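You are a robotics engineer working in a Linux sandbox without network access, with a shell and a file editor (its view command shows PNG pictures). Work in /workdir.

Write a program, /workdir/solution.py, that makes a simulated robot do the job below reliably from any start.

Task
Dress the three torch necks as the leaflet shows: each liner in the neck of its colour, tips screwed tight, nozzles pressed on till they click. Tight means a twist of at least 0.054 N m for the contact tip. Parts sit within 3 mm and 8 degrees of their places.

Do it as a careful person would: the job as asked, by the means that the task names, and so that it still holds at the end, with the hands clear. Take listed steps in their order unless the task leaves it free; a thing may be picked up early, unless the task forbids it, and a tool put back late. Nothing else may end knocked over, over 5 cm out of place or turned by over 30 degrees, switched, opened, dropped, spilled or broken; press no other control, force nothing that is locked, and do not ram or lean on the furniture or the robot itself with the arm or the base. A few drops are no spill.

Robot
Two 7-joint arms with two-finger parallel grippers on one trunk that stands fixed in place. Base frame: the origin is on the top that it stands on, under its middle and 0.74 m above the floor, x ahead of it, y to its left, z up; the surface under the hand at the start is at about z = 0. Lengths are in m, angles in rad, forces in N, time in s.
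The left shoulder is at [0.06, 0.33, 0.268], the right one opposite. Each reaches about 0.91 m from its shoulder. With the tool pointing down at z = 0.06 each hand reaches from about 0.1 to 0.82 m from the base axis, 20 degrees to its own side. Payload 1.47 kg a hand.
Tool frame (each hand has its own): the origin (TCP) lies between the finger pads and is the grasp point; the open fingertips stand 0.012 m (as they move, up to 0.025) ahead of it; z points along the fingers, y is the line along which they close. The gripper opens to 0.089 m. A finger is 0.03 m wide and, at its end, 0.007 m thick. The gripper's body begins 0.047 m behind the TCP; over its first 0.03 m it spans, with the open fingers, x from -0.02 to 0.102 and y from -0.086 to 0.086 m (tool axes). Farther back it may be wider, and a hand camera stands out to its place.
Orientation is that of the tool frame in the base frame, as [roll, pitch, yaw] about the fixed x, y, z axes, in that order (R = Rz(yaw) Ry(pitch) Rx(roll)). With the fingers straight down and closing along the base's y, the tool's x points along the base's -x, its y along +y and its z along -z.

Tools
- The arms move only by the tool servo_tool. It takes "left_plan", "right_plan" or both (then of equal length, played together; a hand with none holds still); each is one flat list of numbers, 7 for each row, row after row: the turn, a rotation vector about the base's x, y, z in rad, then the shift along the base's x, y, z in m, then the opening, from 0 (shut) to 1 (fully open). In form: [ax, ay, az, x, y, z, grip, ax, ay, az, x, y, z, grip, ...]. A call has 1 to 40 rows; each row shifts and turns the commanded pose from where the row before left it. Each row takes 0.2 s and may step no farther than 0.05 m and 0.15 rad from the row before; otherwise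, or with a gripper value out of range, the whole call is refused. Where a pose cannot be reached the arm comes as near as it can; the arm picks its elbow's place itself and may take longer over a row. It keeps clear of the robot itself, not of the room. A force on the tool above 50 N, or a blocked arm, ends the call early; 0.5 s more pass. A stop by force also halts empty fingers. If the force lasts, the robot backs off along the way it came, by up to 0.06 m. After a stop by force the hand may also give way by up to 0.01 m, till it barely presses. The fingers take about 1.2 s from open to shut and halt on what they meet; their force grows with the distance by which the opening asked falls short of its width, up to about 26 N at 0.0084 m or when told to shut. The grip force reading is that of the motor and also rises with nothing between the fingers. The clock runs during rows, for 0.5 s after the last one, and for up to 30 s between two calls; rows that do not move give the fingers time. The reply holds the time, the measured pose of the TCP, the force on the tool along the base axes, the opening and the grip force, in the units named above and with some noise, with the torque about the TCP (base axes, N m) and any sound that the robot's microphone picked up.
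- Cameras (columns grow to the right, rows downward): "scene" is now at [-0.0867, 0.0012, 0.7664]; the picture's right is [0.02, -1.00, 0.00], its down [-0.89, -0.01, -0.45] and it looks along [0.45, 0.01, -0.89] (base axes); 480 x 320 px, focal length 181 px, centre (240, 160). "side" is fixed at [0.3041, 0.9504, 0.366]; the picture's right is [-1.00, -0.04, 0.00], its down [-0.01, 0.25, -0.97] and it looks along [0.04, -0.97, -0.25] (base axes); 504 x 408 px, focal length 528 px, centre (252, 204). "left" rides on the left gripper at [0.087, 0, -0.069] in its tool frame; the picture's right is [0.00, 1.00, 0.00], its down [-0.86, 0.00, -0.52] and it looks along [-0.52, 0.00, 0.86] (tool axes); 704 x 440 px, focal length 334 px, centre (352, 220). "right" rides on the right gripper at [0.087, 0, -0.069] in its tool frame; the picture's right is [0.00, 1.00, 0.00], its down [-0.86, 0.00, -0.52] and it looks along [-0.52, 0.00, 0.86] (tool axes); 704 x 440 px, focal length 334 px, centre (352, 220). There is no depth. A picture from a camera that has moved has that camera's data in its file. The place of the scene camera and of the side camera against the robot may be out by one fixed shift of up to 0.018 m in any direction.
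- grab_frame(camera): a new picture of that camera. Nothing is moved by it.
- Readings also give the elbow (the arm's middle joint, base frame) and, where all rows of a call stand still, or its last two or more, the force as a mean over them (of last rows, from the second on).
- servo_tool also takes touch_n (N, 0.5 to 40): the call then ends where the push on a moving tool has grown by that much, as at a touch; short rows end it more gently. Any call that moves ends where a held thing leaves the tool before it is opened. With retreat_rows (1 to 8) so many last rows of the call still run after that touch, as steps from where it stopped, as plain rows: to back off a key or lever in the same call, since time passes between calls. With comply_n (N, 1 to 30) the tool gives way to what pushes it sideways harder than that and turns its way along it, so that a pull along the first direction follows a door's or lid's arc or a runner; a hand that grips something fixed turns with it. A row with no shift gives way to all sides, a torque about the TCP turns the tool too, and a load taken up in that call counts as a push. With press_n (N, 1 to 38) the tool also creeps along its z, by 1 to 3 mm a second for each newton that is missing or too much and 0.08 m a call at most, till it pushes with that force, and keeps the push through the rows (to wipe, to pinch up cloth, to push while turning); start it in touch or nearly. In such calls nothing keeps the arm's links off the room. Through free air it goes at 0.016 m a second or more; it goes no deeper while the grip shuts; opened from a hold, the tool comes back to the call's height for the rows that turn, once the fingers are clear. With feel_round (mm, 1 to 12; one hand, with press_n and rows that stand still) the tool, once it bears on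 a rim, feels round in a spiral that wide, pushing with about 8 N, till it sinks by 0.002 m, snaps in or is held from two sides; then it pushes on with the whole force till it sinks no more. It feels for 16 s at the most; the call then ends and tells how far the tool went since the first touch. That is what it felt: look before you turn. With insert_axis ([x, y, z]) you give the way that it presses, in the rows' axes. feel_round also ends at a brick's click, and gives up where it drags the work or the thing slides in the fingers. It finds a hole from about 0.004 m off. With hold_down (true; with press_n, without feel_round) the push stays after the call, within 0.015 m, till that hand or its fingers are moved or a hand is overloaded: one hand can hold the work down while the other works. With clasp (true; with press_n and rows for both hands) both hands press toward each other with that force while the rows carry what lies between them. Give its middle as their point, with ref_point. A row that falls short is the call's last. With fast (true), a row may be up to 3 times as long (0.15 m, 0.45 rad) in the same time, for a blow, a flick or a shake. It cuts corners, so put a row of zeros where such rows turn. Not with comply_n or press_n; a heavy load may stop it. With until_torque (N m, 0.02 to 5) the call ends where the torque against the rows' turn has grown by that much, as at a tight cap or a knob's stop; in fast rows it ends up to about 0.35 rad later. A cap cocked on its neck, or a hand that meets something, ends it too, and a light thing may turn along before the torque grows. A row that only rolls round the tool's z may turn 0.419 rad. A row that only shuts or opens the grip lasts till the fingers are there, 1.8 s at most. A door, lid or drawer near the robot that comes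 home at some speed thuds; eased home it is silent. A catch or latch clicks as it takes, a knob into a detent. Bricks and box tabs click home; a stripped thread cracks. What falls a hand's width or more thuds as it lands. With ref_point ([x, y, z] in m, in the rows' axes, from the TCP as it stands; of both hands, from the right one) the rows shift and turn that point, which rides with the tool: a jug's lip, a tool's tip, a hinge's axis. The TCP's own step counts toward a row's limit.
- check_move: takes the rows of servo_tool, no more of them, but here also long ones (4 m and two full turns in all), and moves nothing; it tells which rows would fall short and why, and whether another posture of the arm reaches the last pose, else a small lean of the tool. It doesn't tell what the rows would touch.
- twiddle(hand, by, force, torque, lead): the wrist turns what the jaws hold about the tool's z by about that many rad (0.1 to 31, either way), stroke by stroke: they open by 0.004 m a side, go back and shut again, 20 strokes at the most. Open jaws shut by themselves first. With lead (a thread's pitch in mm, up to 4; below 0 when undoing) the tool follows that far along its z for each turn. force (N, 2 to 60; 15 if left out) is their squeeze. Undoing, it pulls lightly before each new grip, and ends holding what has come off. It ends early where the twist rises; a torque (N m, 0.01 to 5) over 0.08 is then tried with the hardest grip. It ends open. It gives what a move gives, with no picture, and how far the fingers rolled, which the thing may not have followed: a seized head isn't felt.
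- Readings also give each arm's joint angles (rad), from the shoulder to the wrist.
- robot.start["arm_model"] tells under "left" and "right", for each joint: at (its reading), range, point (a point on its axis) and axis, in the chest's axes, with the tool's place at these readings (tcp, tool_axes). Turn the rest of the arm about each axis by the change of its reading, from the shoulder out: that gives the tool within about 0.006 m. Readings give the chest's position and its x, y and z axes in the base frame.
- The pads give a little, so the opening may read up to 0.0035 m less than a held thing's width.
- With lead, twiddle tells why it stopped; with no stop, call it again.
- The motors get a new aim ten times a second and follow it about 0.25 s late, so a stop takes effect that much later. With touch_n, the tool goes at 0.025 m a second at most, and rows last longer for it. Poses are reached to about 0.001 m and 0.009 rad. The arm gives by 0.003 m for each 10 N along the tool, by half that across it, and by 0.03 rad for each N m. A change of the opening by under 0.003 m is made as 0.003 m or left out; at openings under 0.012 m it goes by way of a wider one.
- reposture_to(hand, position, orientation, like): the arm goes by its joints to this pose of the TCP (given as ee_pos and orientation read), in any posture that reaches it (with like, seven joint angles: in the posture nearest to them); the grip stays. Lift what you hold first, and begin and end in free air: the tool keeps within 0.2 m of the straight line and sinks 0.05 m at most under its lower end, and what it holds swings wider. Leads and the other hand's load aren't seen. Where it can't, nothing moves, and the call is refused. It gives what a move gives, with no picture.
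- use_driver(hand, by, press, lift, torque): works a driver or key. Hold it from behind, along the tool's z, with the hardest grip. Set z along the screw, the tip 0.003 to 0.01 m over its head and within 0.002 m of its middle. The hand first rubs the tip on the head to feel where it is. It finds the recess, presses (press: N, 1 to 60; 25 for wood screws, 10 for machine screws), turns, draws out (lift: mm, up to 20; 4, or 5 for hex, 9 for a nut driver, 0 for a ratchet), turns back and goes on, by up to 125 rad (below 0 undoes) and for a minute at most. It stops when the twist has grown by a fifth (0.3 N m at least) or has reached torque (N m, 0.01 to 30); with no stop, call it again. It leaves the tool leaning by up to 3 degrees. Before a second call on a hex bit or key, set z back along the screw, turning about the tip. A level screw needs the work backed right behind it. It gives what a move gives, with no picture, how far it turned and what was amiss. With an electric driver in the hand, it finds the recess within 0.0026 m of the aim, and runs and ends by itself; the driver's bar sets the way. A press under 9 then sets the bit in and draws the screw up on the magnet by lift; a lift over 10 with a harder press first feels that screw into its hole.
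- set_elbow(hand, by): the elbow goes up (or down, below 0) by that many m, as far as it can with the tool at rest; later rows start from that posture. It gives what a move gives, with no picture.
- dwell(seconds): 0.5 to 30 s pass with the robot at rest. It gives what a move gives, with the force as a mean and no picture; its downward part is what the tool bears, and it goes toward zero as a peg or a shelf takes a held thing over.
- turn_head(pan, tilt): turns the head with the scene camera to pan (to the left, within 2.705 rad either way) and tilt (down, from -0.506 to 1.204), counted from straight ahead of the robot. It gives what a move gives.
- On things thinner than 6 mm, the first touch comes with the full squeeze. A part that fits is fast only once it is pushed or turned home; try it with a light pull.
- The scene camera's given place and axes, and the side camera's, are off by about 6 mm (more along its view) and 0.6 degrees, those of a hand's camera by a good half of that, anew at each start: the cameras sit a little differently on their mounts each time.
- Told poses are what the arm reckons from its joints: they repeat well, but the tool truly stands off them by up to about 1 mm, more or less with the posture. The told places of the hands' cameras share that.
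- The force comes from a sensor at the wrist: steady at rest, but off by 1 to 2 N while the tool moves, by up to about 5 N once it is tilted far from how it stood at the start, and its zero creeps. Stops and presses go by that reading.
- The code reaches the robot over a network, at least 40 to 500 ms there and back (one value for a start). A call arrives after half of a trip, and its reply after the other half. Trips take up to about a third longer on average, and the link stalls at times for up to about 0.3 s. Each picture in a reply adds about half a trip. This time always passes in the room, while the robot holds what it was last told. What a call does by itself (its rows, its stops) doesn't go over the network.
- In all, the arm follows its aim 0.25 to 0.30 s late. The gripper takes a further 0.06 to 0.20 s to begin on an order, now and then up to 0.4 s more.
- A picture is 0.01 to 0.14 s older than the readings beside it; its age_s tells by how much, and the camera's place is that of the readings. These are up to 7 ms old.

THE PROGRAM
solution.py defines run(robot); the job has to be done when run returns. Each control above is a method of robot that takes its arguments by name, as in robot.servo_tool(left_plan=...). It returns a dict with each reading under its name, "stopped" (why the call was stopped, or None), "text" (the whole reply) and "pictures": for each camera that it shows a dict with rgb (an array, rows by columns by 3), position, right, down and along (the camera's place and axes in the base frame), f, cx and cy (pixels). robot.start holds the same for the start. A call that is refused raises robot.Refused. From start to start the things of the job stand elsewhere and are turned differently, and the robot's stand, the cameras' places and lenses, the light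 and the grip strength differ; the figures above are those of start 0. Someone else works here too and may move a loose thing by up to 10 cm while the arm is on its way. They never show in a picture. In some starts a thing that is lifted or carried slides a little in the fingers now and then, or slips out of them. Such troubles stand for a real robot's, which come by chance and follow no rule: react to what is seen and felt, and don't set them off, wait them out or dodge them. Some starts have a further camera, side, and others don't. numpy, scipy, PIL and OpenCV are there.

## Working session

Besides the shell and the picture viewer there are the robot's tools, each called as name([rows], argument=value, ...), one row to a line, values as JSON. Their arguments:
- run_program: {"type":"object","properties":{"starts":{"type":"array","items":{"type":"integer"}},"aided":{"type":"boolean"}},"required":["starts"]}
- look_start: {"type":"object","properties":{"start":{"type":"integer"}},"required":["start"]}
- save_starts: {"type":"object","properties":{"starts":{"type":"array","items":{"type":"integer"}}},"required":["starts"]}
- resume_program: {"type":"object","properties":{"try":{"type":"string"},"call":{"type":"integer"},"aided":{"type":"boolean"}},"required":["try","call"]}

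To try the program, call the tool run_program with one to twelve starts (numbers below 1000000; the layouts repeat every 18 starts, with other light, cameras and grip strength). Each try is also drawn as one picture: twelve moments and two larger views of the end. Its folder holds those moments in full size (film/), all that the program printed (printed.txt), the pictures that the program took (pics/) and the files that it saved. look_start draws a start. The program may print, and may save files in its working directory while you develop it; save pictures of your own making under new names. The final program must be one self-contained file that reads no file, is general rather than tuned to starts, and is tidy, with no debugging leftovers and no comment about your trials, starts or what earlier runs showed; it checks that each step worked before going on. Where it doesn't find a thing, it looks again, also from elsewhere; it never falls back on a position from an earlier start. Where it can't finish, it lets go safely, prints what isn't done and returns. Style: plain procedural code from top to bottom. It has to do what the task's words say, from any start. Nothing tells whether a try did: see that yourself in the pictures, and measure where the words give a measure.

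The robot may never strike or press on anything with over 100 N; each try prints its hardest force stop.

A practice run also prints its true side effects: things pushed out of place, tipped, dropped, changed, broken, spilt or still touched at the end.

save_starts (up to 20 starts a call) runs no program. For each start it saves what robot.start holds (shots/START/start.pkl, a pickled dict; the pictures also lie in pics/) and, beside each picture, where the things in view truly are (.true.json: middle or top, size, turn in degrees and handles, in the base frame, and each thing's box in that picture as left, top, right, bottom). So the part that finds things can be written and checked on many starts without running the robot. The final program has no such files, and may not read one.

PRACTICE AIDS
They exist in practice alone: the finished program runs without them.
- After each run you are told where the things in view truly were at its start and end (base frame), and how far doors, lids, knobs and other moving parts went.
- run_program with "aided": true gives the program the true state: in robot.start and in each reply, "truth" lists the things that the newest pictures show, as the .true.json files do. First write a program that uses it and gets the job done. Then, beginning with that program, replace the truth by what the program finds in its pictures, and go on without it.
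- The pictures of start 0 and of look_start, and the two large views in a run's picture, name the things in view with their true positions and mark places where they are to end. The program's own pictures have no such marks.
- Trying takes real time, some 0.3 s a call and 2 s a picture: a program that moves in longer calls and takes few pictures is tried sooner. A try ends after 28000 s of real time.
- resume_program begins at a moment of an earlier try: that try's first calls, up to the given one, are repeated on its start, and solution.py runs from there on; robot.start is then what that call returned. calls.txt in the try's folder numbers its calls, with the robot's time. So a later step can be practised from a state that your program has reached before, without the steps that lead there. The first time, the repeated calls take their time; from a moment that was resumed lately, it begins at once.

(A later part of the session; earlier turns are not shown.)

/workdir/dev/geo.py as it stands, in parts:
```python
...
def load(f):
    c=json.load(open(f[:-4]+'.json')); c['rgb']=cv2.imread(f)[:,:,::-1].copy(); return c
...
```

View /workdir/v/m.png

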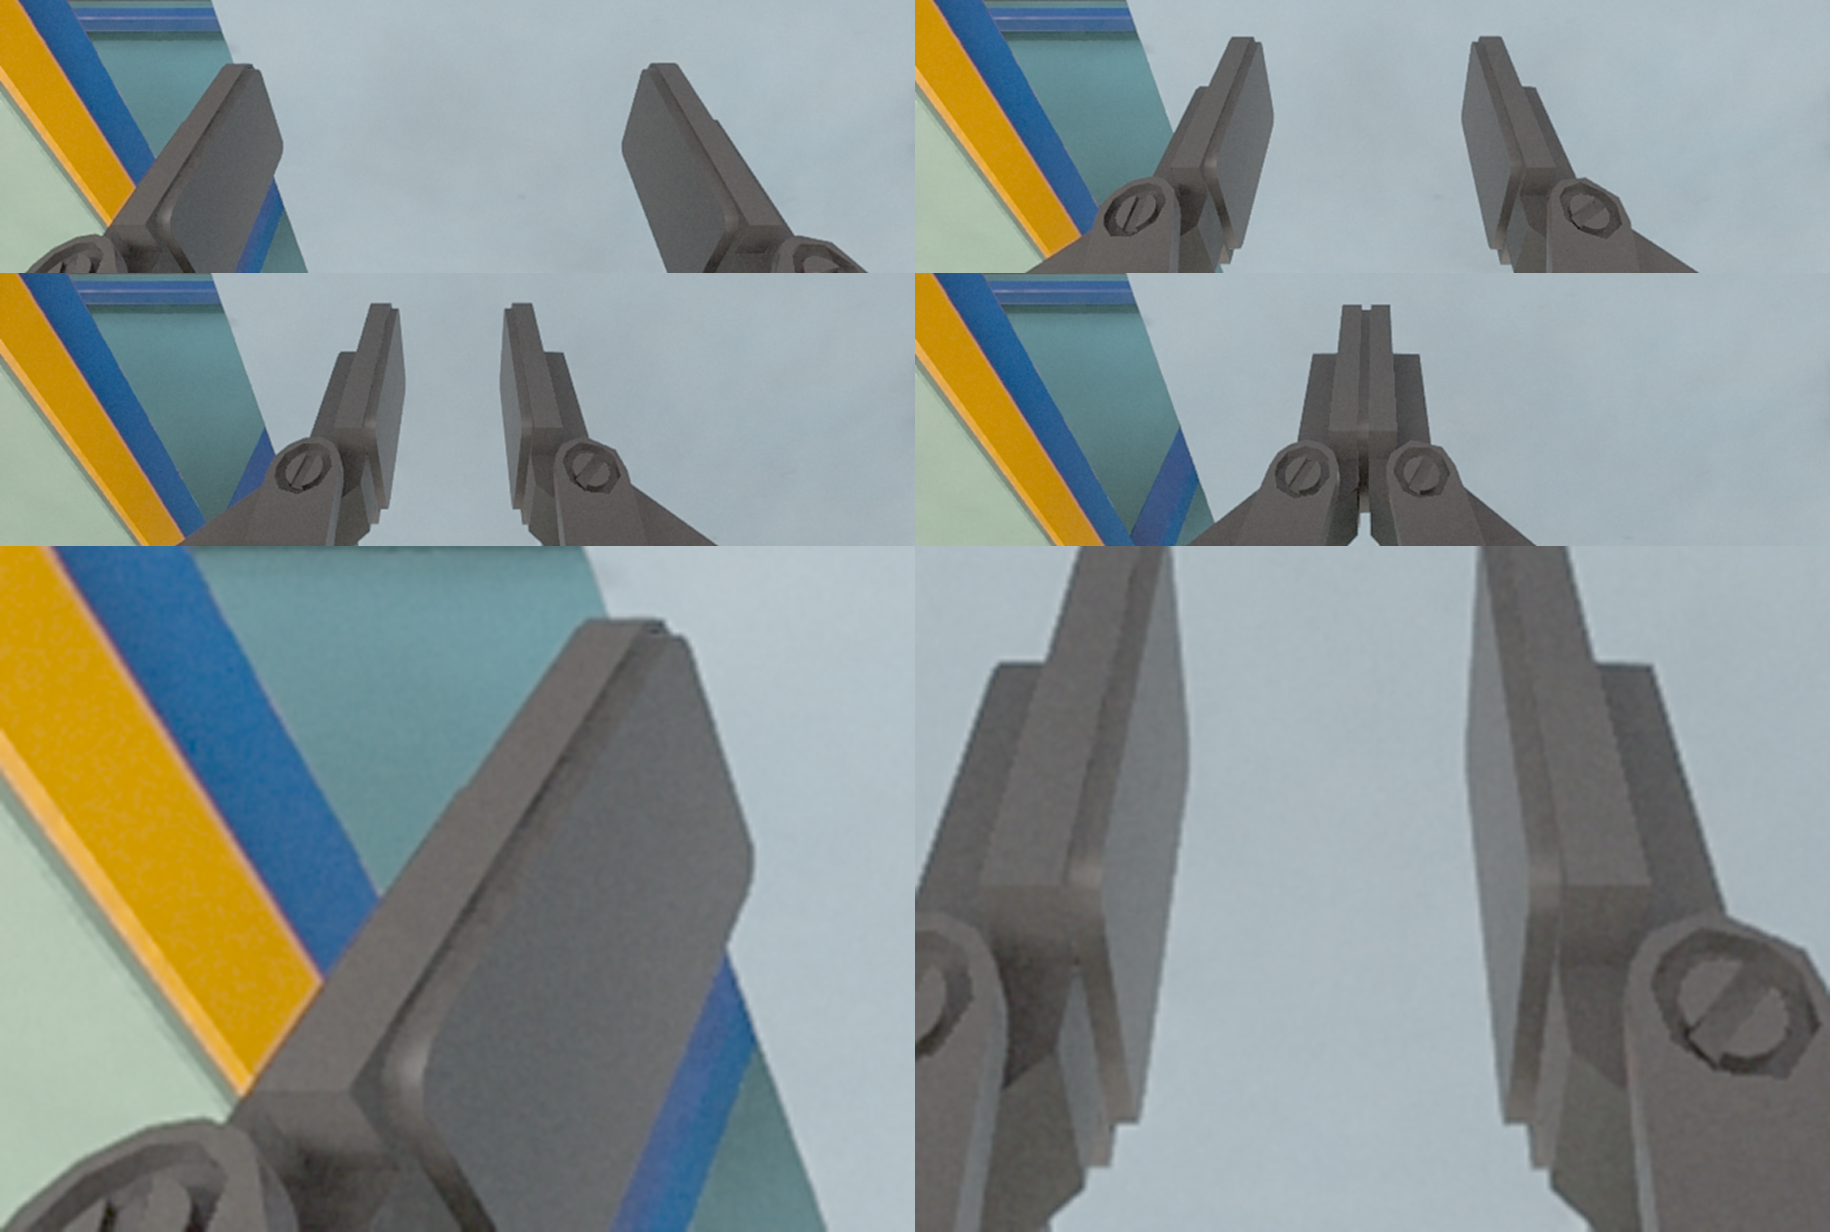

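```bash
cd /workdir; cat > dev/fing.py <<'E'
import pickle,sys,numpy as np,cv2
from scipy.optimize import least_squares
from scipy.spatial.transform import Rotation as Rot
from scipy.ndimage import map_coordinates
np.set_printoptions(suppress=True,linewidth=200)
O=[];A=[]
for i in range(18):
    s=pickle.load(open(f'shots/{i}/start.pkl','rb'))
    for h in('left','right'):
        c=s['pictures'][h]; R=np.array(s['arm_model'][h]['tool_axes']).T; R=Rot.from_euler('xyz',s[h+'_orientation']).as_matrix()
        O.append(R.T@(np.array(c['position'])-s[h+'_ee_pos'])); A.append(R.T@np.array([c['right'],c['down'],c['along']]).T)
print(np.mean(O,0)*1000,np.std(O,0)*1000); print(np.mean(A,0)); print(np.arcsin(-np.mean(A,0)[0,2]))
O0=np.mean(O,0)*1000; O0[1]=0; an=np.arcsin(-np.mean(A,0)[0,2])
R0=np.array([[0,1,0],[-np.cos(an),0,-np.sin(an)],[-np.sin(an),0,np.cos(an)]]).T
def ez(w): return np.sqrt(55**2-(35.465-(88.8-w)/2)**2)-42.039
names='xp t ze zp xq xr t2 zr'.split()
G0=np.array([16,6.,12,11,15,8,12,-5.])
def segs(g,w):
    xp,t,ze,zp,xq,xr,t2,zr=g
    S=[((xp,t,ze-14),(xp,t,ze-2.5)),((xp,2.8,ze),(xp,t-1.2,ze)),((9,0,zp),(-9,0,zp)),((-xq,0,zp-6),(-xq,0,zp-28))]
    if w<60: S+=[((xr,t2-1,zr),(xr,t2-2.5,zr)),((xr,t2,zr-2),(xr,t2,zr-14))]
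    else: S[0]=((xp,t,ze-14),(xp,t,ze-2.5))
    if w<5: S=[S[0],S[1],S[4],S[5]]
    P=[];T=[];K=[]
    for sg in(1,-1):
        for k,(a,b) in enumerate(S):
            a=np.array(a,float);b=np.array(b,float); n=5 if abs(a[1]-b[1])>0.01 else 20
            p=a+np.linspace(0,1,n)[:,None]*(b-a)+[0,w/2,ez(w)]
            P.append(p*[1,sg,1]);T.append(np.tile((b-a)*[1,sg,1]/np.linalg.norm(b-a),(n,1)));K+=[k]*n
    return np.vstack(P),np.vstack(T),np.array(K)
def proj(m,P):
    R=R0@Rot.from_rotvec(m[3:]*1e-3).as_matrix(); o=O0+R0@m[:3]
    q=(P-o)@R; return q[:,:2]/q[:,2:]*333.6+[351.5,219.5]
def meas(img,m,g,w,rng):
    P,T,K=segs(g,w); u=proj(m,P); t=proj(m,P+T*.1)-u; t/=np.linalg.norm(t,axis=1,keepdims=True); n=t[:,::-1]*[1,-1]
    s=np.arange(-rng-1,rng+1.01,.25); X=u[:,None]+s[None,:,None]*n[:,None]
    v=map_coordinates(img,[X[...,1],X[...,0]],order=3,prefilter=True,mode='nearest')
    d=abs(v[:,6:]-v[:,:-6]); s=s[3:-3]; i=np.clip(d.argmax(1),1,len(s)-2); r=np.arange(len(i))
    a,b,c=d[r,i-1],d[r,i],d[r,i+1]; off=s[i]+.25*np.clip(.5*(a-c)/(a-2*b+c-1e-9),-1,1)
    return u+off[:,None]*n,n,(b>0.08)&(u[:,1]<436)
def prep(rgb):
    g=cv2.GaussianBlur(rgb.astype(np.float32).max(2)/255,(0,0),.6); return np.minimum(g,0.7)
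D=[]
for f in('runs/003_start0/log.pkl','runs/003_start3/log.pkl'):
    L=pickle.load(open(f,'rb'))
    for h in('right','left'):
        D.append([(prep(c['rgb']),r[h+'_grip_width']*1000) for hh,r,c in L if hh==h][10:])
M=np.array([[2.6,3.7,5,5,-8,3.6],[-3.1,4.6,-2.2,7.9,2,-3.5],[-1.5,-4.4,-.2,3,-5,3.4],[1.85,-1.4,-1,4.5,-1.5,-8.3]])
g=G0.copy()
def draw(name):
    ims=[]
    for img,w in D[0]:
        im=cv2.cvtColor(cv2.resize((img[240:,100:600]/.7*255).astype(np.uint8),None,fx=1.8,fy=1.8),8)
        for u in (proj(M[0],segs(g,w)[0])+.5-[100,240])*1.8-.5: cv2.circle(im,tuple(np.round(u).astype(int)),1,(0,0,255),-1)
        ims.append(im)
    cv2.imwrite(name,np.vstack([np.hstack(ims[:2]),np.hstack(ims[2:])]))
if __name__=='__main__':
  for rng in(8,6,4,3,2,1.5,1.5):
    E=[[meas(img,M[i],g,w,rng) for img,w in d] for i,d in enumerate(D)]
    def fun(x):
        gg=np.r_[x[24:]]; r=[]
        for i,d in enumerate(D):
            for (img,w),(q,n,ok) in zip(d,E[i]):
                r.append((((proj(x[6*i:6*i+6],segs(gg,w)[0])-q)*n).sum(1))[ok])
        return np.r_[np.concatenate(r),(gg[0]-gg[4]-1)*.0,(gg[2]-12)*10,(gg[4]-15)*10,(gg-G0)*.01,x[:24]*.01]
    s=least_squares(fun,np.r_[M.ravel(),g],loss='cauchy',f_scale=max(.2,rng/6)); M=s.x[:24].reshape(4,6); g=s.x[24:]
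    print(rng,np.median(abs(s.fun)).round(3),dict(zip(names,g.round(2).tolist())))
  print(M.round(2)); draw('v/m.png')
  for (img,w),(q,n,ok) in zip(D[0],E[0]):
    P,T,K=segs(g,w); r=((proj(M[0],P)-q)*n).sum(1); h=len(K)//2
    print(w,[np.median(r[:h][K[:h]==k]).round(2).item() for k in set(K)],[np.median(-r[h:][K[:h]==k]).round(2).item() for k in set(K)])
E
time python3 dev/fing.py
```

```text
[ 86.67498152   0.0141938  -69.70014133] [0.5332202  0.37892989 0.23342127]
[[ 0.00004875 -0.856101   -0.51683053]
 [ 1.00000137  0.00006222 -0.00002073]
 [ 0.00006659 -0.51682512  0.85610359]]
0.5431445178176307
8 0.296 {'xp': 16.43, 't': 6.1, 'ze': 12.0, 'zp': 14.63, 'xq': 15.0, 'xr': 9.95, 't2': 12.62, 'zr': 1.34}
6 0.28 {'xp': 16.51, 't': 6.09, 'ze': 12.0, 'zp': 14.88, 'xq': 15.0, 'xr': 9.85, 't2': 12.58, 'zr': 1.91}
4 0.254 {'xp': 16.64, 't': 5.99, 'ze': 12.0, 'zp': 15.09, 'xq': 15.0, 'xr': 9.83, 't2': 12.55, 'zr': 2.14}
3 0.216 {'xp': 16.69, 't': 5.93, 'ze': 12.0, 'zp': 15.14, 'xq': 15.0, 'xr': 9.83, 't2': 12.54, 'zr': 2.2}
2 0.177 {'xp': 16.69, 't': 5.89, 'ze': 12.0, 'zp': 15.07, 'xq': 15.0, 'xr': 9.83, 't2': 12.53, 'zr': 2.16}
1.5 0.169 {'xp': 16.69, 't': 5.88, 'ze': 12.0, 'zp': 15.04, 'xq': 15.0, 'xr': 9.84, 't2': 12.53, 'zr': 2.14}
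1.5 0.17 {'xp': 16.69, 't': 5.88, 'ze': 12.0, 'zp': 15.03, 'xq': 15.0, 'xr': 9.83, 't2': 12.53, 'zr': 2.15}
[[ 2.06  0.67 10.08  1.49 -4.76  1.36]
 [-2.28 -0.02  3.4  -3.02 -1.41 -1.02]
 [-1.45 -5.88  3.93 -1.9  -6.88  2.5 ]
 [ 2.   -3.51  3.19 -2.67  1.73 -8.35]]
88.8 [-0.11, -1.28, 0.16, 0.02] [-0.02, -0.85, 0.14, -0.18]
52.8 [1.15, -0.25, -0.13, -0.16, 0.11, 0.01] [1.13, -0.0, -0.16, -0.11, 0.33, 0.09]
26.8 [1.75, 0.08, -0.26, -0.26, -0.2, -1.61] [1.75, 0.15, -0.37, -0.29, 0.12, -1.44]
0.0 [-0.14, 0.25, -0.67, -0.02] [0.02, 0.24, -0.35, 0.11]
real	0m15.027s
user	0m18.119s
sys	0m0.430s
```

View /workdir/v/m.png

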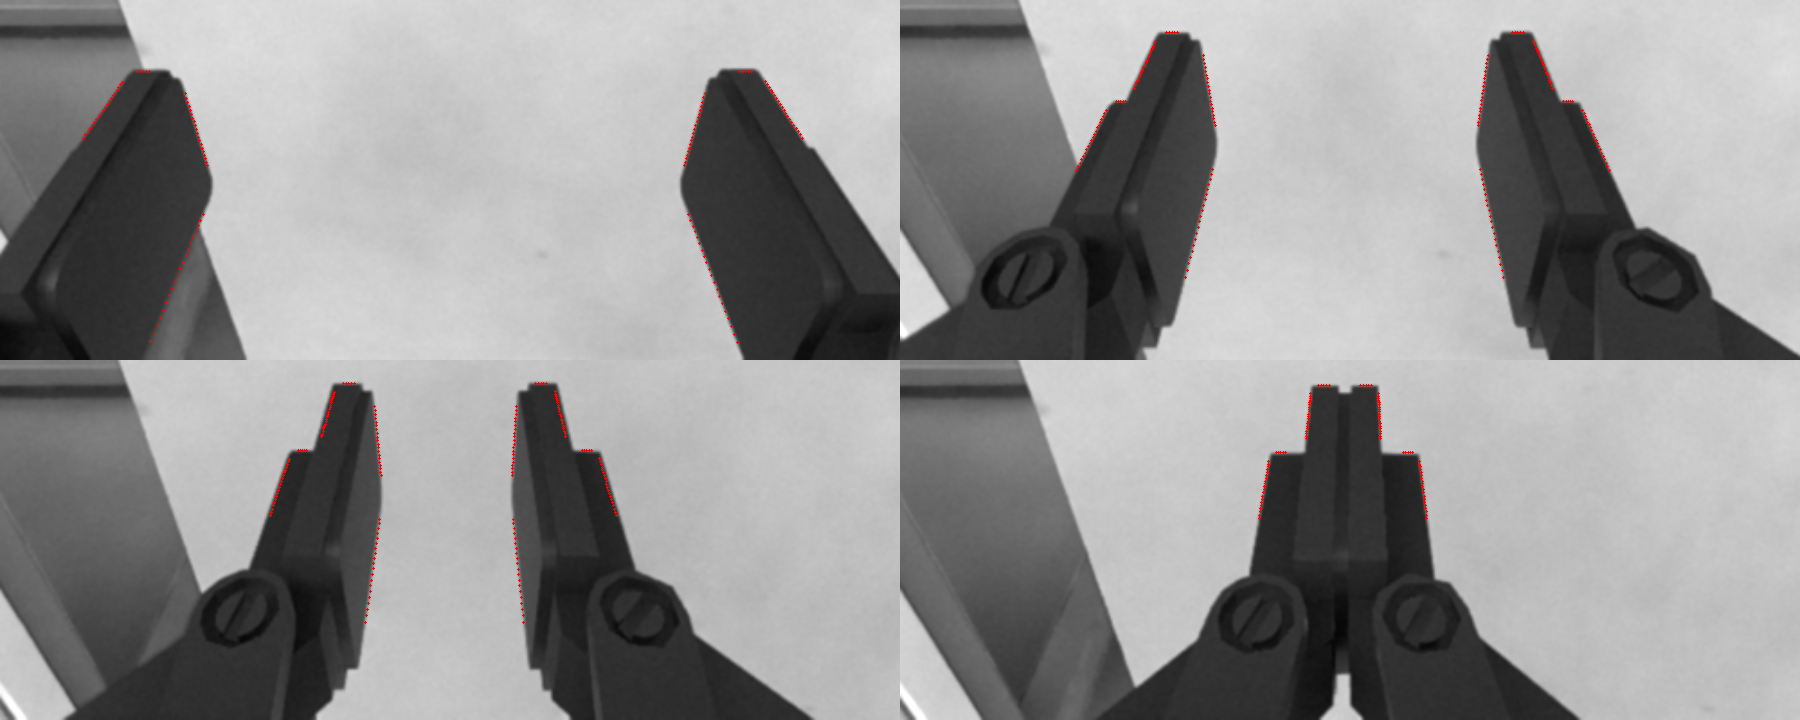

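```bash
cd /workdir; python3 - <<'E'
import pickle,numpy as np
from scipy.spatial.transform import Rotation as Rot
np.set_printoptions(suppress=True,linewidth=200,precision=2)
an=.54314
R0=np.array([[0,1,0],[-np.cos(an),0,-np.sin(an)],[-np.sin(an),0,np.cos(an)]]).T
def rel(s,h,c):
    R=Rot.from_euler('xyz',s[h+'_orientation']).as_matrix()
    return np.r_[R.T@(np.array(c['position'])-s[h+'_ee_pos'])*1000,Rot.from_matrix(R0.T@R.T@np.array([c['right'],c['down'],c['along']]).T).as_rotvec()*1000]
for f in('runs/003_start0/log.pkl','runs/003_start3/log.pkl'):
    L=pickle.load(open(f,'rb'))
    for hh in('right','left'):
        a=np.array([rel(r,h,c) for h,r,c in L if h==hh]); print(hh,a.mean(0),a.std(0)); 
        if hh=='right': print(a)
for i in (0,3):
    s=pickle.load(open(f'shots/{i}/start.pkl','rb'))
    for h in('right','left'): print(rel(s,h,s['pictures'][h]))
E
```

```text
right [ 86.29   0.38 -69.9   -0.65   0.37   0.08] [0.37 0.33 0.26 0.85 1.26 1.28]
[[ 85.93  -0.18 -69.6   -1.67   1.64  -0.74]
 [ 85.88   0.49 -70.03  -1.07  -0.85   0.88]
 [ 86.6   -0.15 -70.37  -0.35   0.84  -0.22]
 [ 87.07   0.24 -69.79  -0.12   2.14  -3.11]
 [ 87.08   0.72 -69.84   0.02   1.19  -0.6 ]
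 [ 85.94   1.02 -69.94  -0.04  -0.38   2.5 ]
 [ 86.09   0.17 -70.2    1.54   0.8    2.21]
 [ 86.44   0.19 -69.43  -1.39  -0.19   0.11]
 [ 86.1    0.79 -70.4   -2.17  -2.37  -0.34]
 [ 86.39   0.06 -69.86  -0.93   2.75  -0.27]
 [ 86.2    0.48 -69.8   -0.64  -0.14   0.25]
 [ 86.2    0.48 -69.8   -0.78  -0.11   0.21]
 [ 86.1    0.48 -69.8   -0.78  -0.06   0.21]
 [ 86.1    0.48 -69.8   -0.78  -0.08   0.04]]
left [ 87.25  -0.33 -69.7   -0.58   1.28   0.33] [0.11 0.4  0.21 0.86 0.9  0.88]
right [ 86.33   0.03 -69.62   0.19  -0.53  -0.5 ] [0.34 0.45 0.21 1.2  1.61 1.26]
[[ 86.09  -0.26 -69.37   1.03   0.47   0.41]
 [ 86.39   0.15 -69.57   1.33  -1.98   0.81]
 [ 85.8    0.5  -69.76  -0.33  -1.18   0.09]
 [ 87.09  -0.56 -69.38  -0.63   1.75  -4.64]
 [ 86.03   0.67 -69.57  -2.09   1.13   0.4 ]
 [ 86.11   1.03 -69.52   1.41  -2.38  -0.7 ]
 [ 86.47   0.02 -69.66   0.17  -2.09  -0.93]
 [ 86.3   -0.37 -69.8   -0.87  -0.7   -0.75]
 [ 85.89   0.41 -69.86   2.22  -3.07  -0.61]
 [ 86.09  -0.5  -70.16   2.1    3.     0.47]
 [ 86.6   -0.2  -69.5   -0.41  -0.69  -0.41]
 [ 86.6   -0.1  -69.5   -0.47  -0.6   -0.39]
 [ 86.6   -0.1  -69.5   -0.41  -0.6   -0.39]
 [ 86.6   -0.2  -69.5   -0.47  -0.52  -0.43]]
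left [ 86.82   0.44 -69.39  -0.11  -0.67  -0.73] [0.41 0.32 0.26 1.07 1.48 1.35]
[ 86.3    0.43 -69.7   -0.19   1.     0.95]
[ 87.5    0.03 -69.6   -1.5    1.1    1.  ]
[ 86.5   -0.29 -69.6   -0.55  -0.6    0.08]
[ 87.     0.31 -69.5    0.61  -1.39  -1.32]
```

```bash
cd /workdir; cat > dev/ba2.py <<'E'
import pickle,sys,numpy as np,cv2,os
from scipy.optimize import least_squares
from scipy.spatial.transform import Rotation as Rot
np.set_printoptions(suppress=True,linewidth=200,precision=2)
an=.54314
R0=np.array([[0,1,0],[-np.cos(an),0,-np.sin(an)],[-np.sin(an),0,np.cos(an)]]).T
O0=np.array([.08665,0,-.0697])
def axes(c):
    R=np.array([c['right'],c['down'],c['along']]).T
    U,_,V=np.linalg.svd(R); return U@V
def epi(o,R,I,J,a,b):
    d1=np.einsum('nij,nj->ni',R[I],a); d2=np.einsum('nij,nj->ni',R[J],b)
    t=o[J]-o[I]; t/=np.linalg.norm(t,axis=1,keepdims=True)+1e-12
    e=(np.cross(d1,d2)*t).sum(1)
    return 334*e/np.sqrt((np.cross(t,d1)**2).sum(1)+(np.cross(t,d2)**2).sum(1)+1e-12)
def matches(L,oc,Rc):
    sift=cv2.SIFT_create(contrastThreshold=0.02,enable_precise_upscale=True); F=[]
    for r,c in L:
        g=cv2.cvtColor(c['rgb'],cv2.COLOR_RGB2GRAY); m=np.full(g.shape,255,np.uint8); m[270:,:250]=0; m[270:,460:]=0
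        k,d=sift.detectAndCompute(g,m); u=(np.array([q.pt for q in k])-[351.5,219.5])/333.6; u=np.c_[u,np.ones(len(u))]
        F.append((u/np.linalg.norm(u,axis=1,keepdims=True),d))
    I=[];J=[];A=[];B=[]
    for i in range(len(L)):
        for j in range(i):
            if np.linalg.norm(oc[i]-oc[j])<.01: continue
            for a,b in cv2.BFMatcher().knnMatch(F[i][1],F[j][1],k=2):
                if a.distance<.7*b.distance: I.append(i);J.append(j);A.append(F[i][0][a.queryIdx]);B.append(F[j][0][a.trainIdx])
    I,J,A,B=map(np.array,(I,J,A,B)); ok=abs(epi(oc,Rc,I,J,A,B))<8
    return I[ok],J[ok],A[ok],B[ok]
def poses(L,hand):
    oc=np.array([c['position'] for r,c in L]); Rc=np.array([axes(c) for r,c in L])
    Rt=Rot.from_euler('xyz',[r[hand+'_orientation'] for r,c in L]).as_matrix()
    ot=np.array([r[hand+'_ee_pos'] for r,c in L])+Rt@O0; return oc,Rc,ot,Rt@R0
def run(f,hand):
    L=[(r,c) for h,r,c in pickle.load(open(f,'rb')) if h==hand][:10]
    oc,Rc,ot,Rt=poses(L,hand); M=matches(L,oc,Rc)
    dr=Rot.from_matrix(Rt.transpose(0,2,1)@Rc).as_rotvec()
    def fun(x,lam):
        l=x[6:] if lam is None else lam
        R=Rt@Rot.from_rotvec(dr*l[1]).as_matrix(); o=ot+l[0]*(oc-ot)+R@x[:3]*1e-3
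        return epi(o,R@Rot.from_rotvec(x[3:6]*1e-3).as_matrix(),*M)
    for lam in((1,1),(0,0),(0,1),(1,0),None):
        s=least_squares(fun,np.zeros(6 if lam else 8),args=(lam,),loss='soft_l1',f_scale=.2)
        print(hand,lam,s.x,np.median(abs(s.fun)).round(3))
if __name__=='__main__':
  for f in sys.argv[1:]:
    for h in('right','left'): run(f,h)
E
time OMP_NUM_THREADS=1 python3 dev/ba2.py runs/003_start0/log.pkl runs/003_start3/log.pkl
```

```text
right (1, 1) [ 1.74  3.75  5.06  5.27 -5.51  3.11] 0.258
right (0, 0) [-0.03  2.98  5.12  3.34 -0.32  1.66] 0.409
right (0, 1) [ 1.31  3.75  4.48  4.54 -4.66  5.99] 0.344
right (1, 0) [-0.1   2.98  5.35  4.19  0.36 -1.23] 0.508
right None [ 1.74  3.74  4.89  5.11 -5.58  3.89  0.73  1.02] 0.239
left (1, 1) [-2.89  4.3  -1.83  7.63  1.78 -3.7 ] 0.237
left (0, 0) [-3.64  2.21 -0.75  3.1   4.49 -6.15] 0.257
left (0, 1) [-2.54  3.89 -2.54  5.63 -0.61 -3.38] 0.237
left (1, 0) [-3.86  2.86 -0.3   5.46  6.33 -6.  ] 0.313
left None [-2.9   3.95 -2.03  6.35  1.33 -3.95  0.53  0.88] 0.207
right (1, 1) [-2.02 -4.31 -0.26  3.16 -3.54  3.28] 0.217
right (0, 0) [-2.85 -1.53 -2.65  7.53 -0.96 -0.84] 0.457
right (0, 1) [-2.03 -2.81 -1.94  4.94 -3.91  6.14] 0.374
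right (1, 0) [-2.74 -3.3  -0.41  5.8  -0.94 -3.85] 0.435
right None [-2.02 -4.09 -0.5   3.49 -3.59  3.37  0.88  0.96] 0.208
left (1, 1) [ 2.92 -1.04 -2.04  4.1  -4.28 -7.06] 0.35
left (0, 0) [ 2.26 -1.8  -2.    0.78 -1.76 -9.15] 0.382
left (0, 1) [ 3.21 -2.21 -1.85  2.31 -5.84 -6.79] 0.363
left (1, 0) [ 1.98 -0.29 -2.48  3.36 -0.1  -9.21] 0.414
left None [ 2.79 -1.3  -2.02  3.19 -3.85 -7.51  0.7   0.78] 0.328
real	0m5.830s
user	0m5.198s
sys	0m0.714s
```

```bash
cd /workdir; cat > dev/fing2.py <<'E'
import sys; sys.path.insert(0,'dev')
from fing import *
import ba2
O0[:]=[86.65,0,-69.7]
D=[d[:3] for d in D]
B=[]
for f in('runs/003_start0/log.pkl','runs/003_start3/log.pkl'):
    for hand in('right','left'):
        L=[(r,c) for h,r,c in pickle.load(open(f,'rb')) if h==hand][:10]
        oc,Rc,_,_=ba2.poses(L,hand); m=ba2.matches(L,oc,Rc)
        def fun(x):
            p=x[:6]+x[6:].reshape(10,6)*[.2,.2,.2,.7,.7,.7]
            r=ba2.epi(oc+np.einsum('nij,nj->ni',Rc,p[:,:3])*1e-3,Rc@Rot.from_rotvec(p[:,3:]*1e-3).as_matrix(),*m)/.3
            return np.r_[np.sign(r)*np.sqrt(2*np.sqrt(1+r*r)-2)*.6,x[6:]]
        s=least_squares(fun,np.zeros(66)); C=np.linalg.inv(s.jac.T@s.jac)[:6,:6]
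        print(s.x[:6].round(2),np.sqrt(np.diag(C)).round(2)); B.append((s.x[:6],np.linalg.cholesky(np.linalg.inv(C)).T))
M=np.array([b[0] for b in B]); g=np.array([16,6.6,12,13,15,9.5,12.5,0.])
for rng in(10,10,8,6,4,3,2,1.5,1.5):
    E=[[meas(img,M[i],g,w,rng) for img,w in d] for i,d in enumerate(D)]
    def fun(x):
        gg=x[24:]; r=[]
        for i,d in enumerate(D):
            for (img,w),(q,n,ok) in zip(d,E[i]):
                e=(((proj(x[6*i:6*i+6],segs(gg,w)[0])-q)*n).sum(1))[ok]/max(.2,rng/5); r.append(np.sign(e)*np.sqrt(2*np.sqrt(1+e*e)-2)*.5)
            r.append(B[i][1]@(x[6*i:6*i+6]-B[i][0]))
        return np.r_[np.concatenate(r),(gg-G0)*.05]
    s=least_squares(fun,np.r_[M.ravel(),g]); M=s.x[:24].reshape(4,6); g=s.x[24:]
    print(rng,np.median(abs(s.fun)).round(3),dict(zip(names,g.round(2).tolist())))
print(M.round(2))
for i in range(4):
  for (img,w),(q,n,ok) in zip(D[i],E[i]):
    P,T,K=segs(g,w); r=((proj(M[i],P)-q)*n).sum(1); h=len(K)//2
    print(w,[np.median(r[:h][K[:h]==k]).round(2).item() for k in set(K)],[np.median(-r[h:][K[:h]==k]).round(2).item() for k in set(K)])
E
time OMP_NUM_THREADS=1 python3 dev/fing2.py | tail -32
```

```text
 [ 1.00000137  0.00006222 -0.00002073]
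 [ 0.00006659 -0.51682512  0.85610359]]
0.5431445178176307
[ 0.17  3.    5.38  4.09 -1.07  4.1 ] [0.3  0.35 0.61 0.85 0.88 1.2 ]
[-2.36  2.27 -0.22  5.25  0.27 -2.19] [0.5  0.58 0.74 1.18 1.22 1.51]
[-2.55 -3.61 -0.82  5.03 -2.    3.35] [0.33 0.38 0.62 0.9  0.92 1.22]
[ 3.76 -0.77 -2.5   3.94 -6.28 -5.94] [0.33 0.36 0.59 0.84 0.96 1.22]
10 0.056 {'xp': 15.92, 't': 6.95, 'ze': 9.18, 'zp': 10.1, 'xq': 14.31, 'xr': 7.92, 't2': 13.9, 'zr': 0.29}
10 0.052 {'xp': 16.0, 't': 6.97, 'ze': 9.17, 'zp': 10.13, 'xq': 14.26, 'xr': 7.93, 't2': 13.94, 'zr': 0.14}
8 0.057 {'xp': 16.0, 't': 6.97, 'ze': 9.17, 'zp': 10.13, 'xq': 14.22, 'xr': 7.92, 't2': 13.95, 'zr': 0.14}
6 0.064 {'xp': 16.01, 't': 6.97, 'ze': 9.16, 'zp': 10.13, 'xq': 14.19, 'xr': 7.91, 't2': 13.95, 'zr': 0.15}
4 0.082 {'xp': 16.01, 't': 6.97, 'ze': 9.16, 'zp': 10.12, 'xq': 14.17, 'xr': 7.9, 't2': 13.96, 'zr': 0.17}
3 0.103 {'xp': 16.01, 't': 6.98, 'ze': 9.17, 'zp': 10.12, 'xq': 14.16, 'xr': 7.89, 't2': 13.96, 'zr': 0.17}
2 0.143 {'xp': 16.01, 't': 6.98, 'ze': 9.17, 'zp': 10.12, 'xq': 14.15, 'xr': 7.89, 't2': 13.97, 'zr': 0.18}
1.5 0.18 {'xp': 16.01, 't': 6.98, 'ze': 9.17, 'zp': 10.13, 'xq': 14.15, 'xr': 7.88, 't2': 13.97, 'zr': 0.19}
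1.5 0.181 {'xp': 16.01, 't': 6.98, 'ze': 9.17, 'zp': 10.13, 'xq': 14.15, 'xr': 7.88, 't2': 13.97, 'zr': 0.19}
[[ 2.12  2.68  5.47  3.02 -4.67  2.33]
 [-2.59  2.63 -1.52  4.79  0.69 -1.8 ]
 [-1.88 -3.51 -1.05  4.95 -3.41  2.23]
 [ 2.69 -1.09 -1.76  3.95 -3.61 -7.62]]
88.8 [-0.15, -0.17, 0.07, 0.18] [0.14, -0.05, 0.39, -0.03]
52.8 [-0.04, 0.18, -0.23, -0.14, -0.27, 0.09] [0.02, 0.23, 0.02, 0.04, 0.22, -0.19]
26.8 [0.03, 0.32, -0.38, -0.29, -0.46, 0.02] [0.09, 0.27, -0.18, -0.18, 0.19, -0.15]
88.8 [0.05, 0.12, 0.22, 0.26] [-0.07, -0.16, 0.18, 0.14]
52.8 [0.07, 0.01, -0.03, -0.01, 0.25, -0.1] [0.01, 0.13, -0.14, -0.12, -0.15, 0.0]
26.8 [0.08, 0.1, -0.21, -0.17, -0.11, -0.09] [0.05, -0.08, -0.25, -0.32, -0.44, -0.03]
88.7 [-0.04, 0.02, -0.07, -0.01] [0.09, -0.25, 0.05, 0.05]
52.8 [-0.14, 0.01, -0.17, -0.13, -0.08, 0.14] [-0.04, -0.1, -0.04, -0.0, 0.23, -0.02]
26.8 [-0.07, -0.04, -0.27, -0.28, -0.07, 0.12] [-0.05, -0.05, -0.23, -0.22, 0.24, -0.01]
88.7 [0.15, 0.1, 0.1, 0.16] [-0.01, -0.24, -0.07, -0.03]
52.8 [-0.02, -0.07, 0.02, -0.02, 0.39, 0.02] [-0.15, 0.06, -0.14, -0.14, -0.18, 0.13]
26.8 [0.07, 0.02, -0.14, -0.21, 0.41, -0.05] [-0.11, -0.13, -0.28, -0.26, -0.17, 0.17]
real	0m13.119s
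user	0m13.281s
sys	0m0.736s
```

```bash
cd /workdir; mkdir -p src; cat > src/10_geometry.py <<'E'
import cv2
import numpy as np
from scipy.spatial.transform import Rotation

MM = 0.001
X, Y, Z = np.eye(3)
DOWN = np.diag([-1.0, 1.0, -1.0])
HANDS = ("left", "right")
OPEN = 0.0888


# ---------------------------------------------------------------- geometry

def unit(v):
    v = np.asarray(v, float)
    return v / (np.linalg.norm(v, axis=-1, keepdims=True) + 1e-12)


def norm(v):
    return np.linalg.norm(v, axis=-1)


def turn(rotvec):
    return Rotation.from_rotvec(rotvec).as_matrix()


def rotvec(R):
    return Rotation.from_matrix(R).as_rotvec()


def pose(R=np.eye(3), p=(0, 0, 0)):
    T = np.eye(4)
    T[:3, :3] = R
    T[:3, 3] = p
    return T


def inverse(T):
    return pose(T[:3, :3].T, -T[:3, :3].T @ T[:3, 3])


def apply(T, points):
    return np.asarray(points) @ T[:3, :3].T + T[:3, 3]


def shifted(T, shift):
    return pose(T[:3, :3], T[:3, 3] + shift)


def frame(axis, hint):
    """Axes with z along `axis` and x as near to `hint` as can be."""
    z = unit(axis)
    y = unit(np.cross(z, hint))
    return np.column_stack([np.cross(y, z), y, z])


def heading(angle):
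    return np.array([np.cos(angle), np.sin(angle), 0.0])


def swing(a, b):
    """The shortest rotation that takes direction a to direction b."""
    axis = np.cross(a, b)
    return turn(unit(axis) * np.arctan2(norm(axis), np.dot(a, b)))


def finger_end(width):
    """How far the fingertips stand ahead of the TCP at this opening."""
    return 0.011 + np.sqrt(0.055 ** 2 - (0.0355 - (OPEN - width) / 2) ** 2) - 0.042
E
cat > dev/core0.py <<'E'
exec(open('/workdir/src/10_geometry.py').read())
CAMERA_TILT = 0.54314
CAMERA = pose(np.array([[0, 1, 0], [-np.cos(CAMERA_TILT), 0, -np.sin(CAMERA_TILT)],
                        [-np.sin(CAMERA_TILT), 0, np.cos(CAMERA_TILT)]]).T, [0.08665, 0, -0.0697])
def make_view(picture, mount, width):
    told = pose(turn(rotvec(np.array([picture["right"], picture["down"], picture["along"]]).T)), picture["position"])
    tool = told @ inverse(CAMERA)
    rgb = np.asarray(picture["rgb"], np.float32) / 255
    return {"rgb": cv2.GaussianBlur(rgb, (0, 0), 0.6), "tool": tool, "camera": tool @ mount, "width": width,
            "f": picture["f"], "centre": np.array([picture["cx"], picture["cy"]]) - 0.5}
def project(view, points):
    q = apply(inverse(view["camera"]), points)
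    return q[..., :2] / np.maximum(q[..., 2:], 1e-3) * view["f"] + view["centre"]
def sample(image, uv):
    uv = uv.astype(np.float32)
    return cv2.remap(image, uv[..., 0], uv[..., 1], cv2.INTER_CUBIC, borderMode=cv2.BORDER_REPLICATE)
def image_edges(view, points, tangents):
    uv = project(view, points)
    along = unit(project(view, points + tangents * 1e-4) - uv)
    return uv, along[:, ::-1] * [1, -1]
def find_edges(view, uv, normals, reach):
    steps = np.arange(-reach - 1, reach + 1.01, 0.5)
    line = uv[:, None] + steps[None, :, None] * normals[:, None]
    along = (normals[:, ::-1] * [1, -1])[:, None]
    values = sum(sample(view["rgb"], line + k * along) for k in (-1, 0, 1)) / 3
    slope = norm(values[:, 2:] - values[:, :-2])
    steps = steps[1:-1]
    peak = (slope[:, 1:-1] >= slope[:, :-2]) & (slope[:, 1:-1] >= slope[:, 2:])
    merit = peak * np.sqrt(slope[:, 1:-1]) * np.exp(-0.7 * (steps[1:-1] / reach) ** 2)
    best = merit.argmax(1) + 1
    rows = np.arange(len(uv))
    a, b, c = slope[rows, best - 1], slope[rows, best], slope[rows, best + 1]
    offset = steps[best] + 0.5 * np.clip(0.5 * (a - c) / (a - 2 * b + c - 1e-9), -1, 1)
    return offset, b * (merit.max(1) > 0)
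def mount_of(m):
    m=np.array(m)*1e-3
    return CAMERA@pose(turn(m[3:]),m[:3])
E
cat > dev/dims.py <<'E'
exec(open('/workdir/dev/core0.py').read())
import json
from scipy.optimize import least_squares
np.set_printoptions(suppress=True,linewidth=200,precision=2)
P='/workdir/runs/002_start0/pics/'
MT={'right':mount_of([2.12,2.68,5.47,3.02,-4.67,2.33]),'left':mount_of([-2.59,2.63,-1.52,4.79,0.69,-1.8])}
def V(k,h='right'):
    c=json.load(open(P+'%03d_%s.json'%(k,h))); c['rgb']=cv2.imread(P+'%03d_%s.png'%(k,h))[:,:,::-1]; return make_view(c,MT[h],OPEN)
def outline(prof,bores,T,eye):
    e=apply(inverse(T),eye); pts=[];tan=[]
    a=np.linspace(0,2*np.pi,60,endpoint=False); rad=np.c_[np.cos(a),np.sin(a),0*a]
    for h,r in list(prof)+list(bores): pts.append(rad*r+Z*h); tan.append(np.cross(Z,rad))
    for (h0,r0),(h1,r1) in zip(prof[:-1],prof[1:]):
        if h1-h0<1.5*MM: continue
        k=(r1-r0)/(h1-h0); c=(r0+k*(e[2]-h0))/np.hypot(e[0],e[1])
        if abs(c)<1:
            for s in(-1,1):
                d=heading(np.arctan2(e[1],e[0])+s*np.arccos(c)); t=np.linspace(.1,.9,12)[:,None]
                pts.append(d*(r0+t*(r1-r0))+Z*(h0+t*(h1-h0))); tan.append(np.tile(unit(d*k+Z),(12,1)))
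    pts=np.vstack(pts);tan=np.vstack(tan)
    q=pts[:,None]+unit(e-pts)[:,None]*(np.geomspace(.4,50,24)*MM)[None,:,None]
    hs,rs=np.array(prof).T; R=np.interp(q[...,2],hs+np.arange(len(hs))*1e-9,rs,left=0,right=0); rr=norm(q[...,:2])
    vis=~((rr<R-.05*MM)&(q[...,2]>hs[0]+5e-5)&(q[...,2]<hs[-1]-5e-5)).any(1)
    return apply(T,pts),tan@T[:3,:3].T,vis
def fit(views,model,x0,sig,name,size=70):
    x=np.array(x0,float); n=len(x)
    for reach in(5,4,3,2,2,1.5,1.5):
        E=[]
        for v in views:
            p,t,vis=outline(*model(x),v['camera'][:3,3]); uv,nr=image_edges(v,p,t); off,st=find_edges(v,uv,nr,reach)
            E.append((uv+off[:,None]*nr,nr,vis*np.clip(st/.08,0,1)))
        def fun(y):
            r=[]
            for i,(v,(q,nr,w)) in enumerate(zip(views,E)):
                p,_,_=outline(*model(y[:n]),v['camera'][:3,3]); e=((project(v,p)+y[n+2*i:n+2*i+2]-q)*nr).sum(1)*w/max(.3,reach/5)
                r.append(np.sign(e)*np.sqrt(np.log1p(e*e)))
            return np.r_[np.concatenate(r),(y[:n]-x0)/sig,y[n:]/.3]
        y=least_squares(fun,np.r_[x,np.zeros(2*len(views))],max_nfev=8).x; x=y[:n]
    print(name,x,y[n:]); ims=[]
    for i,v in enumerate(views):
        p,t,vis=outline(*model(x),v['camera'][:3,3]); uv=project(v,p[vis])+y[n+2*i:n+2*i+2]; c=uv.mean(0).astype(int)-size; k=210/size
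        im=cv2.warpAffine((v['rgb'][:,:,::-1].clip(0,1)**.7*255).astype(np.uint8),np.array([[k,0,-c[0]*k],[0,k,-c[1]*k]]),(420,420),flags=cv2.INTER_CUBIC)
        for u in (uv-c)*k: im[int(u[1]+.5)%420,int(u[0]+.5)%420]=(0,255,0)
        ims.append(im)
    return ims
m=lambda L:[(a*MM,b*MM) for a,b in L]
def neck(x):
    px,py,z,rs,rb,hs,rt,hc,hcol,rc,lc,ch=x
    return m([(-hcol-lc,rc),(-hcol,rc),(-hcol,rt),(-hs-hc,rt),(-hs,rt-ch),(-hs,rs),(0,rs)]),m([(0,rb)]),pose(p=np.array([px,py,z])*MM)
ims=fit([V(k) for k in(14,16,19,21)],neck,[336,50,129,4,3,7,6.5,1.5,40,11,14,1.2],np.array([9,9,9,1,1,2,1,1,3,1,3,1]),'neck',80)
def ring(x):
    px,py,z,r,rb,h=x; return m([(0,r),(h,r)]),m([(h,rb)]),pose(p=np.array([px,py,z])*MM)
ims+=fit([V(k) for k in(16,21,23,19)],ring,[471,-28,0,11.5,7.5,12],np.array([2,2,1,1,1,1]),'ring',25)[:1]
ims+=fit([V(k,'left') for k in(37,39)],ring,[465,307,0,10,7.5,14],np.array([2,2,1,1,1,1]),'diff',35)
def noz(x):
    px,py,z,yaw,r0,h0,r1,h1,r2,L,rb=x; a=heading(np.radians(yaw))
    return m([(0,r0),(h0,r0),(h0+.8,r1),(h1,r1),(L,r2)]),m([(L,rb)]),pose(frame(a,Z),np.array([px,py,z])*MM-a*L/2*MM)
ims+=fit([V(k) for k in(29,32)],noz,[361,-248,13,172,13,12,12.2,32,9.5,54,8],np.array([2,2,.3,2,.3,2,1,4,1,.3,1]),'noz',80)
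def tip(x):
    px,py,z,yaw,r0,h0,r1,h1,r2,L=x; a=heading(np.radians(yaw))
    return m([(0,r0),(h0,r0),(h0,r1),(h1,r1),(L,r2)]),[],pose(frame(a,Z),np.array([px,py,z])*MM-a*L/2*MM)
ims+=fit([V(k) for k in(27,23)],tip,[261,-163,6,114,6.7,14,5.8,26,3,37],np.array([2,2,.3,2,.5,2,1,4,1,.3]),'tip',60)
def lin(x):
    px,py,z,r,L=x; return m([(20,r),(L,r)]),[],pose(p=np.array([px,py,z])*MM)
ims+=fit([V(k,'left') for k in(37,39)][:1],lin,[405,300,4,2.5,50],np.array([1,1,.3,1,.3]),'liner',40)
cv2.imwrite('/workdir/v/m.png',np.vstack([np.hstack(ims[i:i+4]) for i in(0,4,8)]))
E
time OMP_NUM_THREADS=1 python3 dev/dims.py
```

```text
Traceback (most recent call last):
  File "/workdir/dev/dims.py", line 50, in <module>
    ims=fit([V(k) for k in(14,16,19,21)],neck,[336,50,129,4,3,7,6.5,1.5,40,11,14,1.2],np.array([9,9,9,1,1,2,1,1,3,1,3,1]),'neck',80)
  File "/workdir/dev/dims.py", line 38, in fit
    y=least_squares(fun,np.r_[x,np.zeros(2*len(views))],max_nfev=8).x; x=y[:n]
      ~~~~~~~~~~~~~^^^^^^^^^^^^^^^^^^^^^^^^^^^^^^^^^^^^^^^^^^^^^^^^
  File "/workdir/dev/dims.py", line 35, in fun
    p,_,_=outline(*model(y[:n]),v['camera'][:3,3]); e=((project(v,p)+y[n+2*i:n+2*i+2]-q)*nr).sum(1)*w/max(.3,reach/5)
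                                                        ~~~~~~~~~~~~~~~~~~~~~~~~~~~~~^~
ValueError: operands could not be broadcast together with shapes (576,2) (552,2) 

real	0m2.661s
user	0m2.328s
sys	0m0.139s
```

View /workdir/v/m.png

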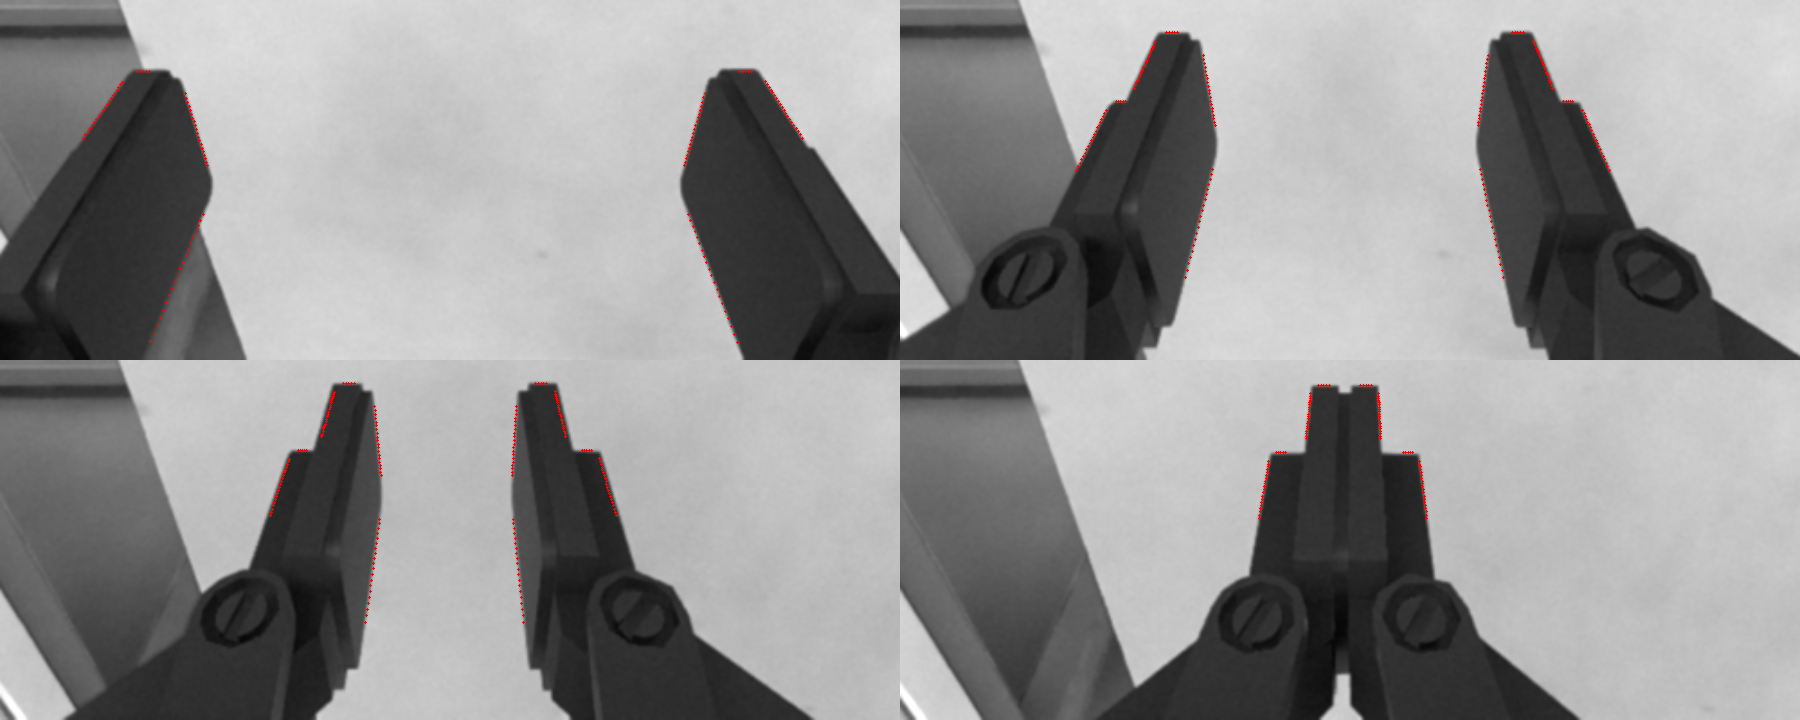

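```bash
cd /workdir; sed -i 's/if h1-h0<1.5\*MM: continue/if h1-h0<2.8*MM: continue/; s/(-hs-hc,rt),(-hs,rt-ch)/(-hs-min(hc,2.7),rt),(-hs,rt-ch)/' dev/dims.py; sed -i 's/        if abs(c)<1:/        c=np.clip(c,-1,1)\n        if 1:/' dev/dims.py;  time OMP_NUM_THREADS=1 python3 dev/dims.py 2>&1 | tail -12
```

```text
neck [336.51  50.39 128.72   4.03   2.67   6.57   6.55   2.03  37.94  10.98  15.4    0.69] [-0.04 -0.24 -0.13 -0.08  0.05 -0.08  0.33 -0.26]
ring [472.37 -27.41   0.74  11.32   7.27  10.93] [-0.4  -0.27  0.05 -0.04  0.09 -0.17  0.22  0.11]
diff [464.06 306.87   1.17   9.7    7.3   13.11] [-0.39  0.23  0.32 -0.13]
noz [ 361.12 -247.98   13.12  171.25   12.59   11.97   11.96   31.94    7.56   54.28    7.57] [ 0.06  0.1   0.03 -0.29]
tip [ 261.06 -162.29    6.11  114.08    7.25   13.84    6.05   25.37    3.28   37.  ] [-0.01  0.05  0.08  0.1 ]
liner [402.21 299.9    4.19   2.33  51.49] [ 0.1  -0.27]
real	0m12.781s
user	0m12.614s
sys	0m0.103s
```

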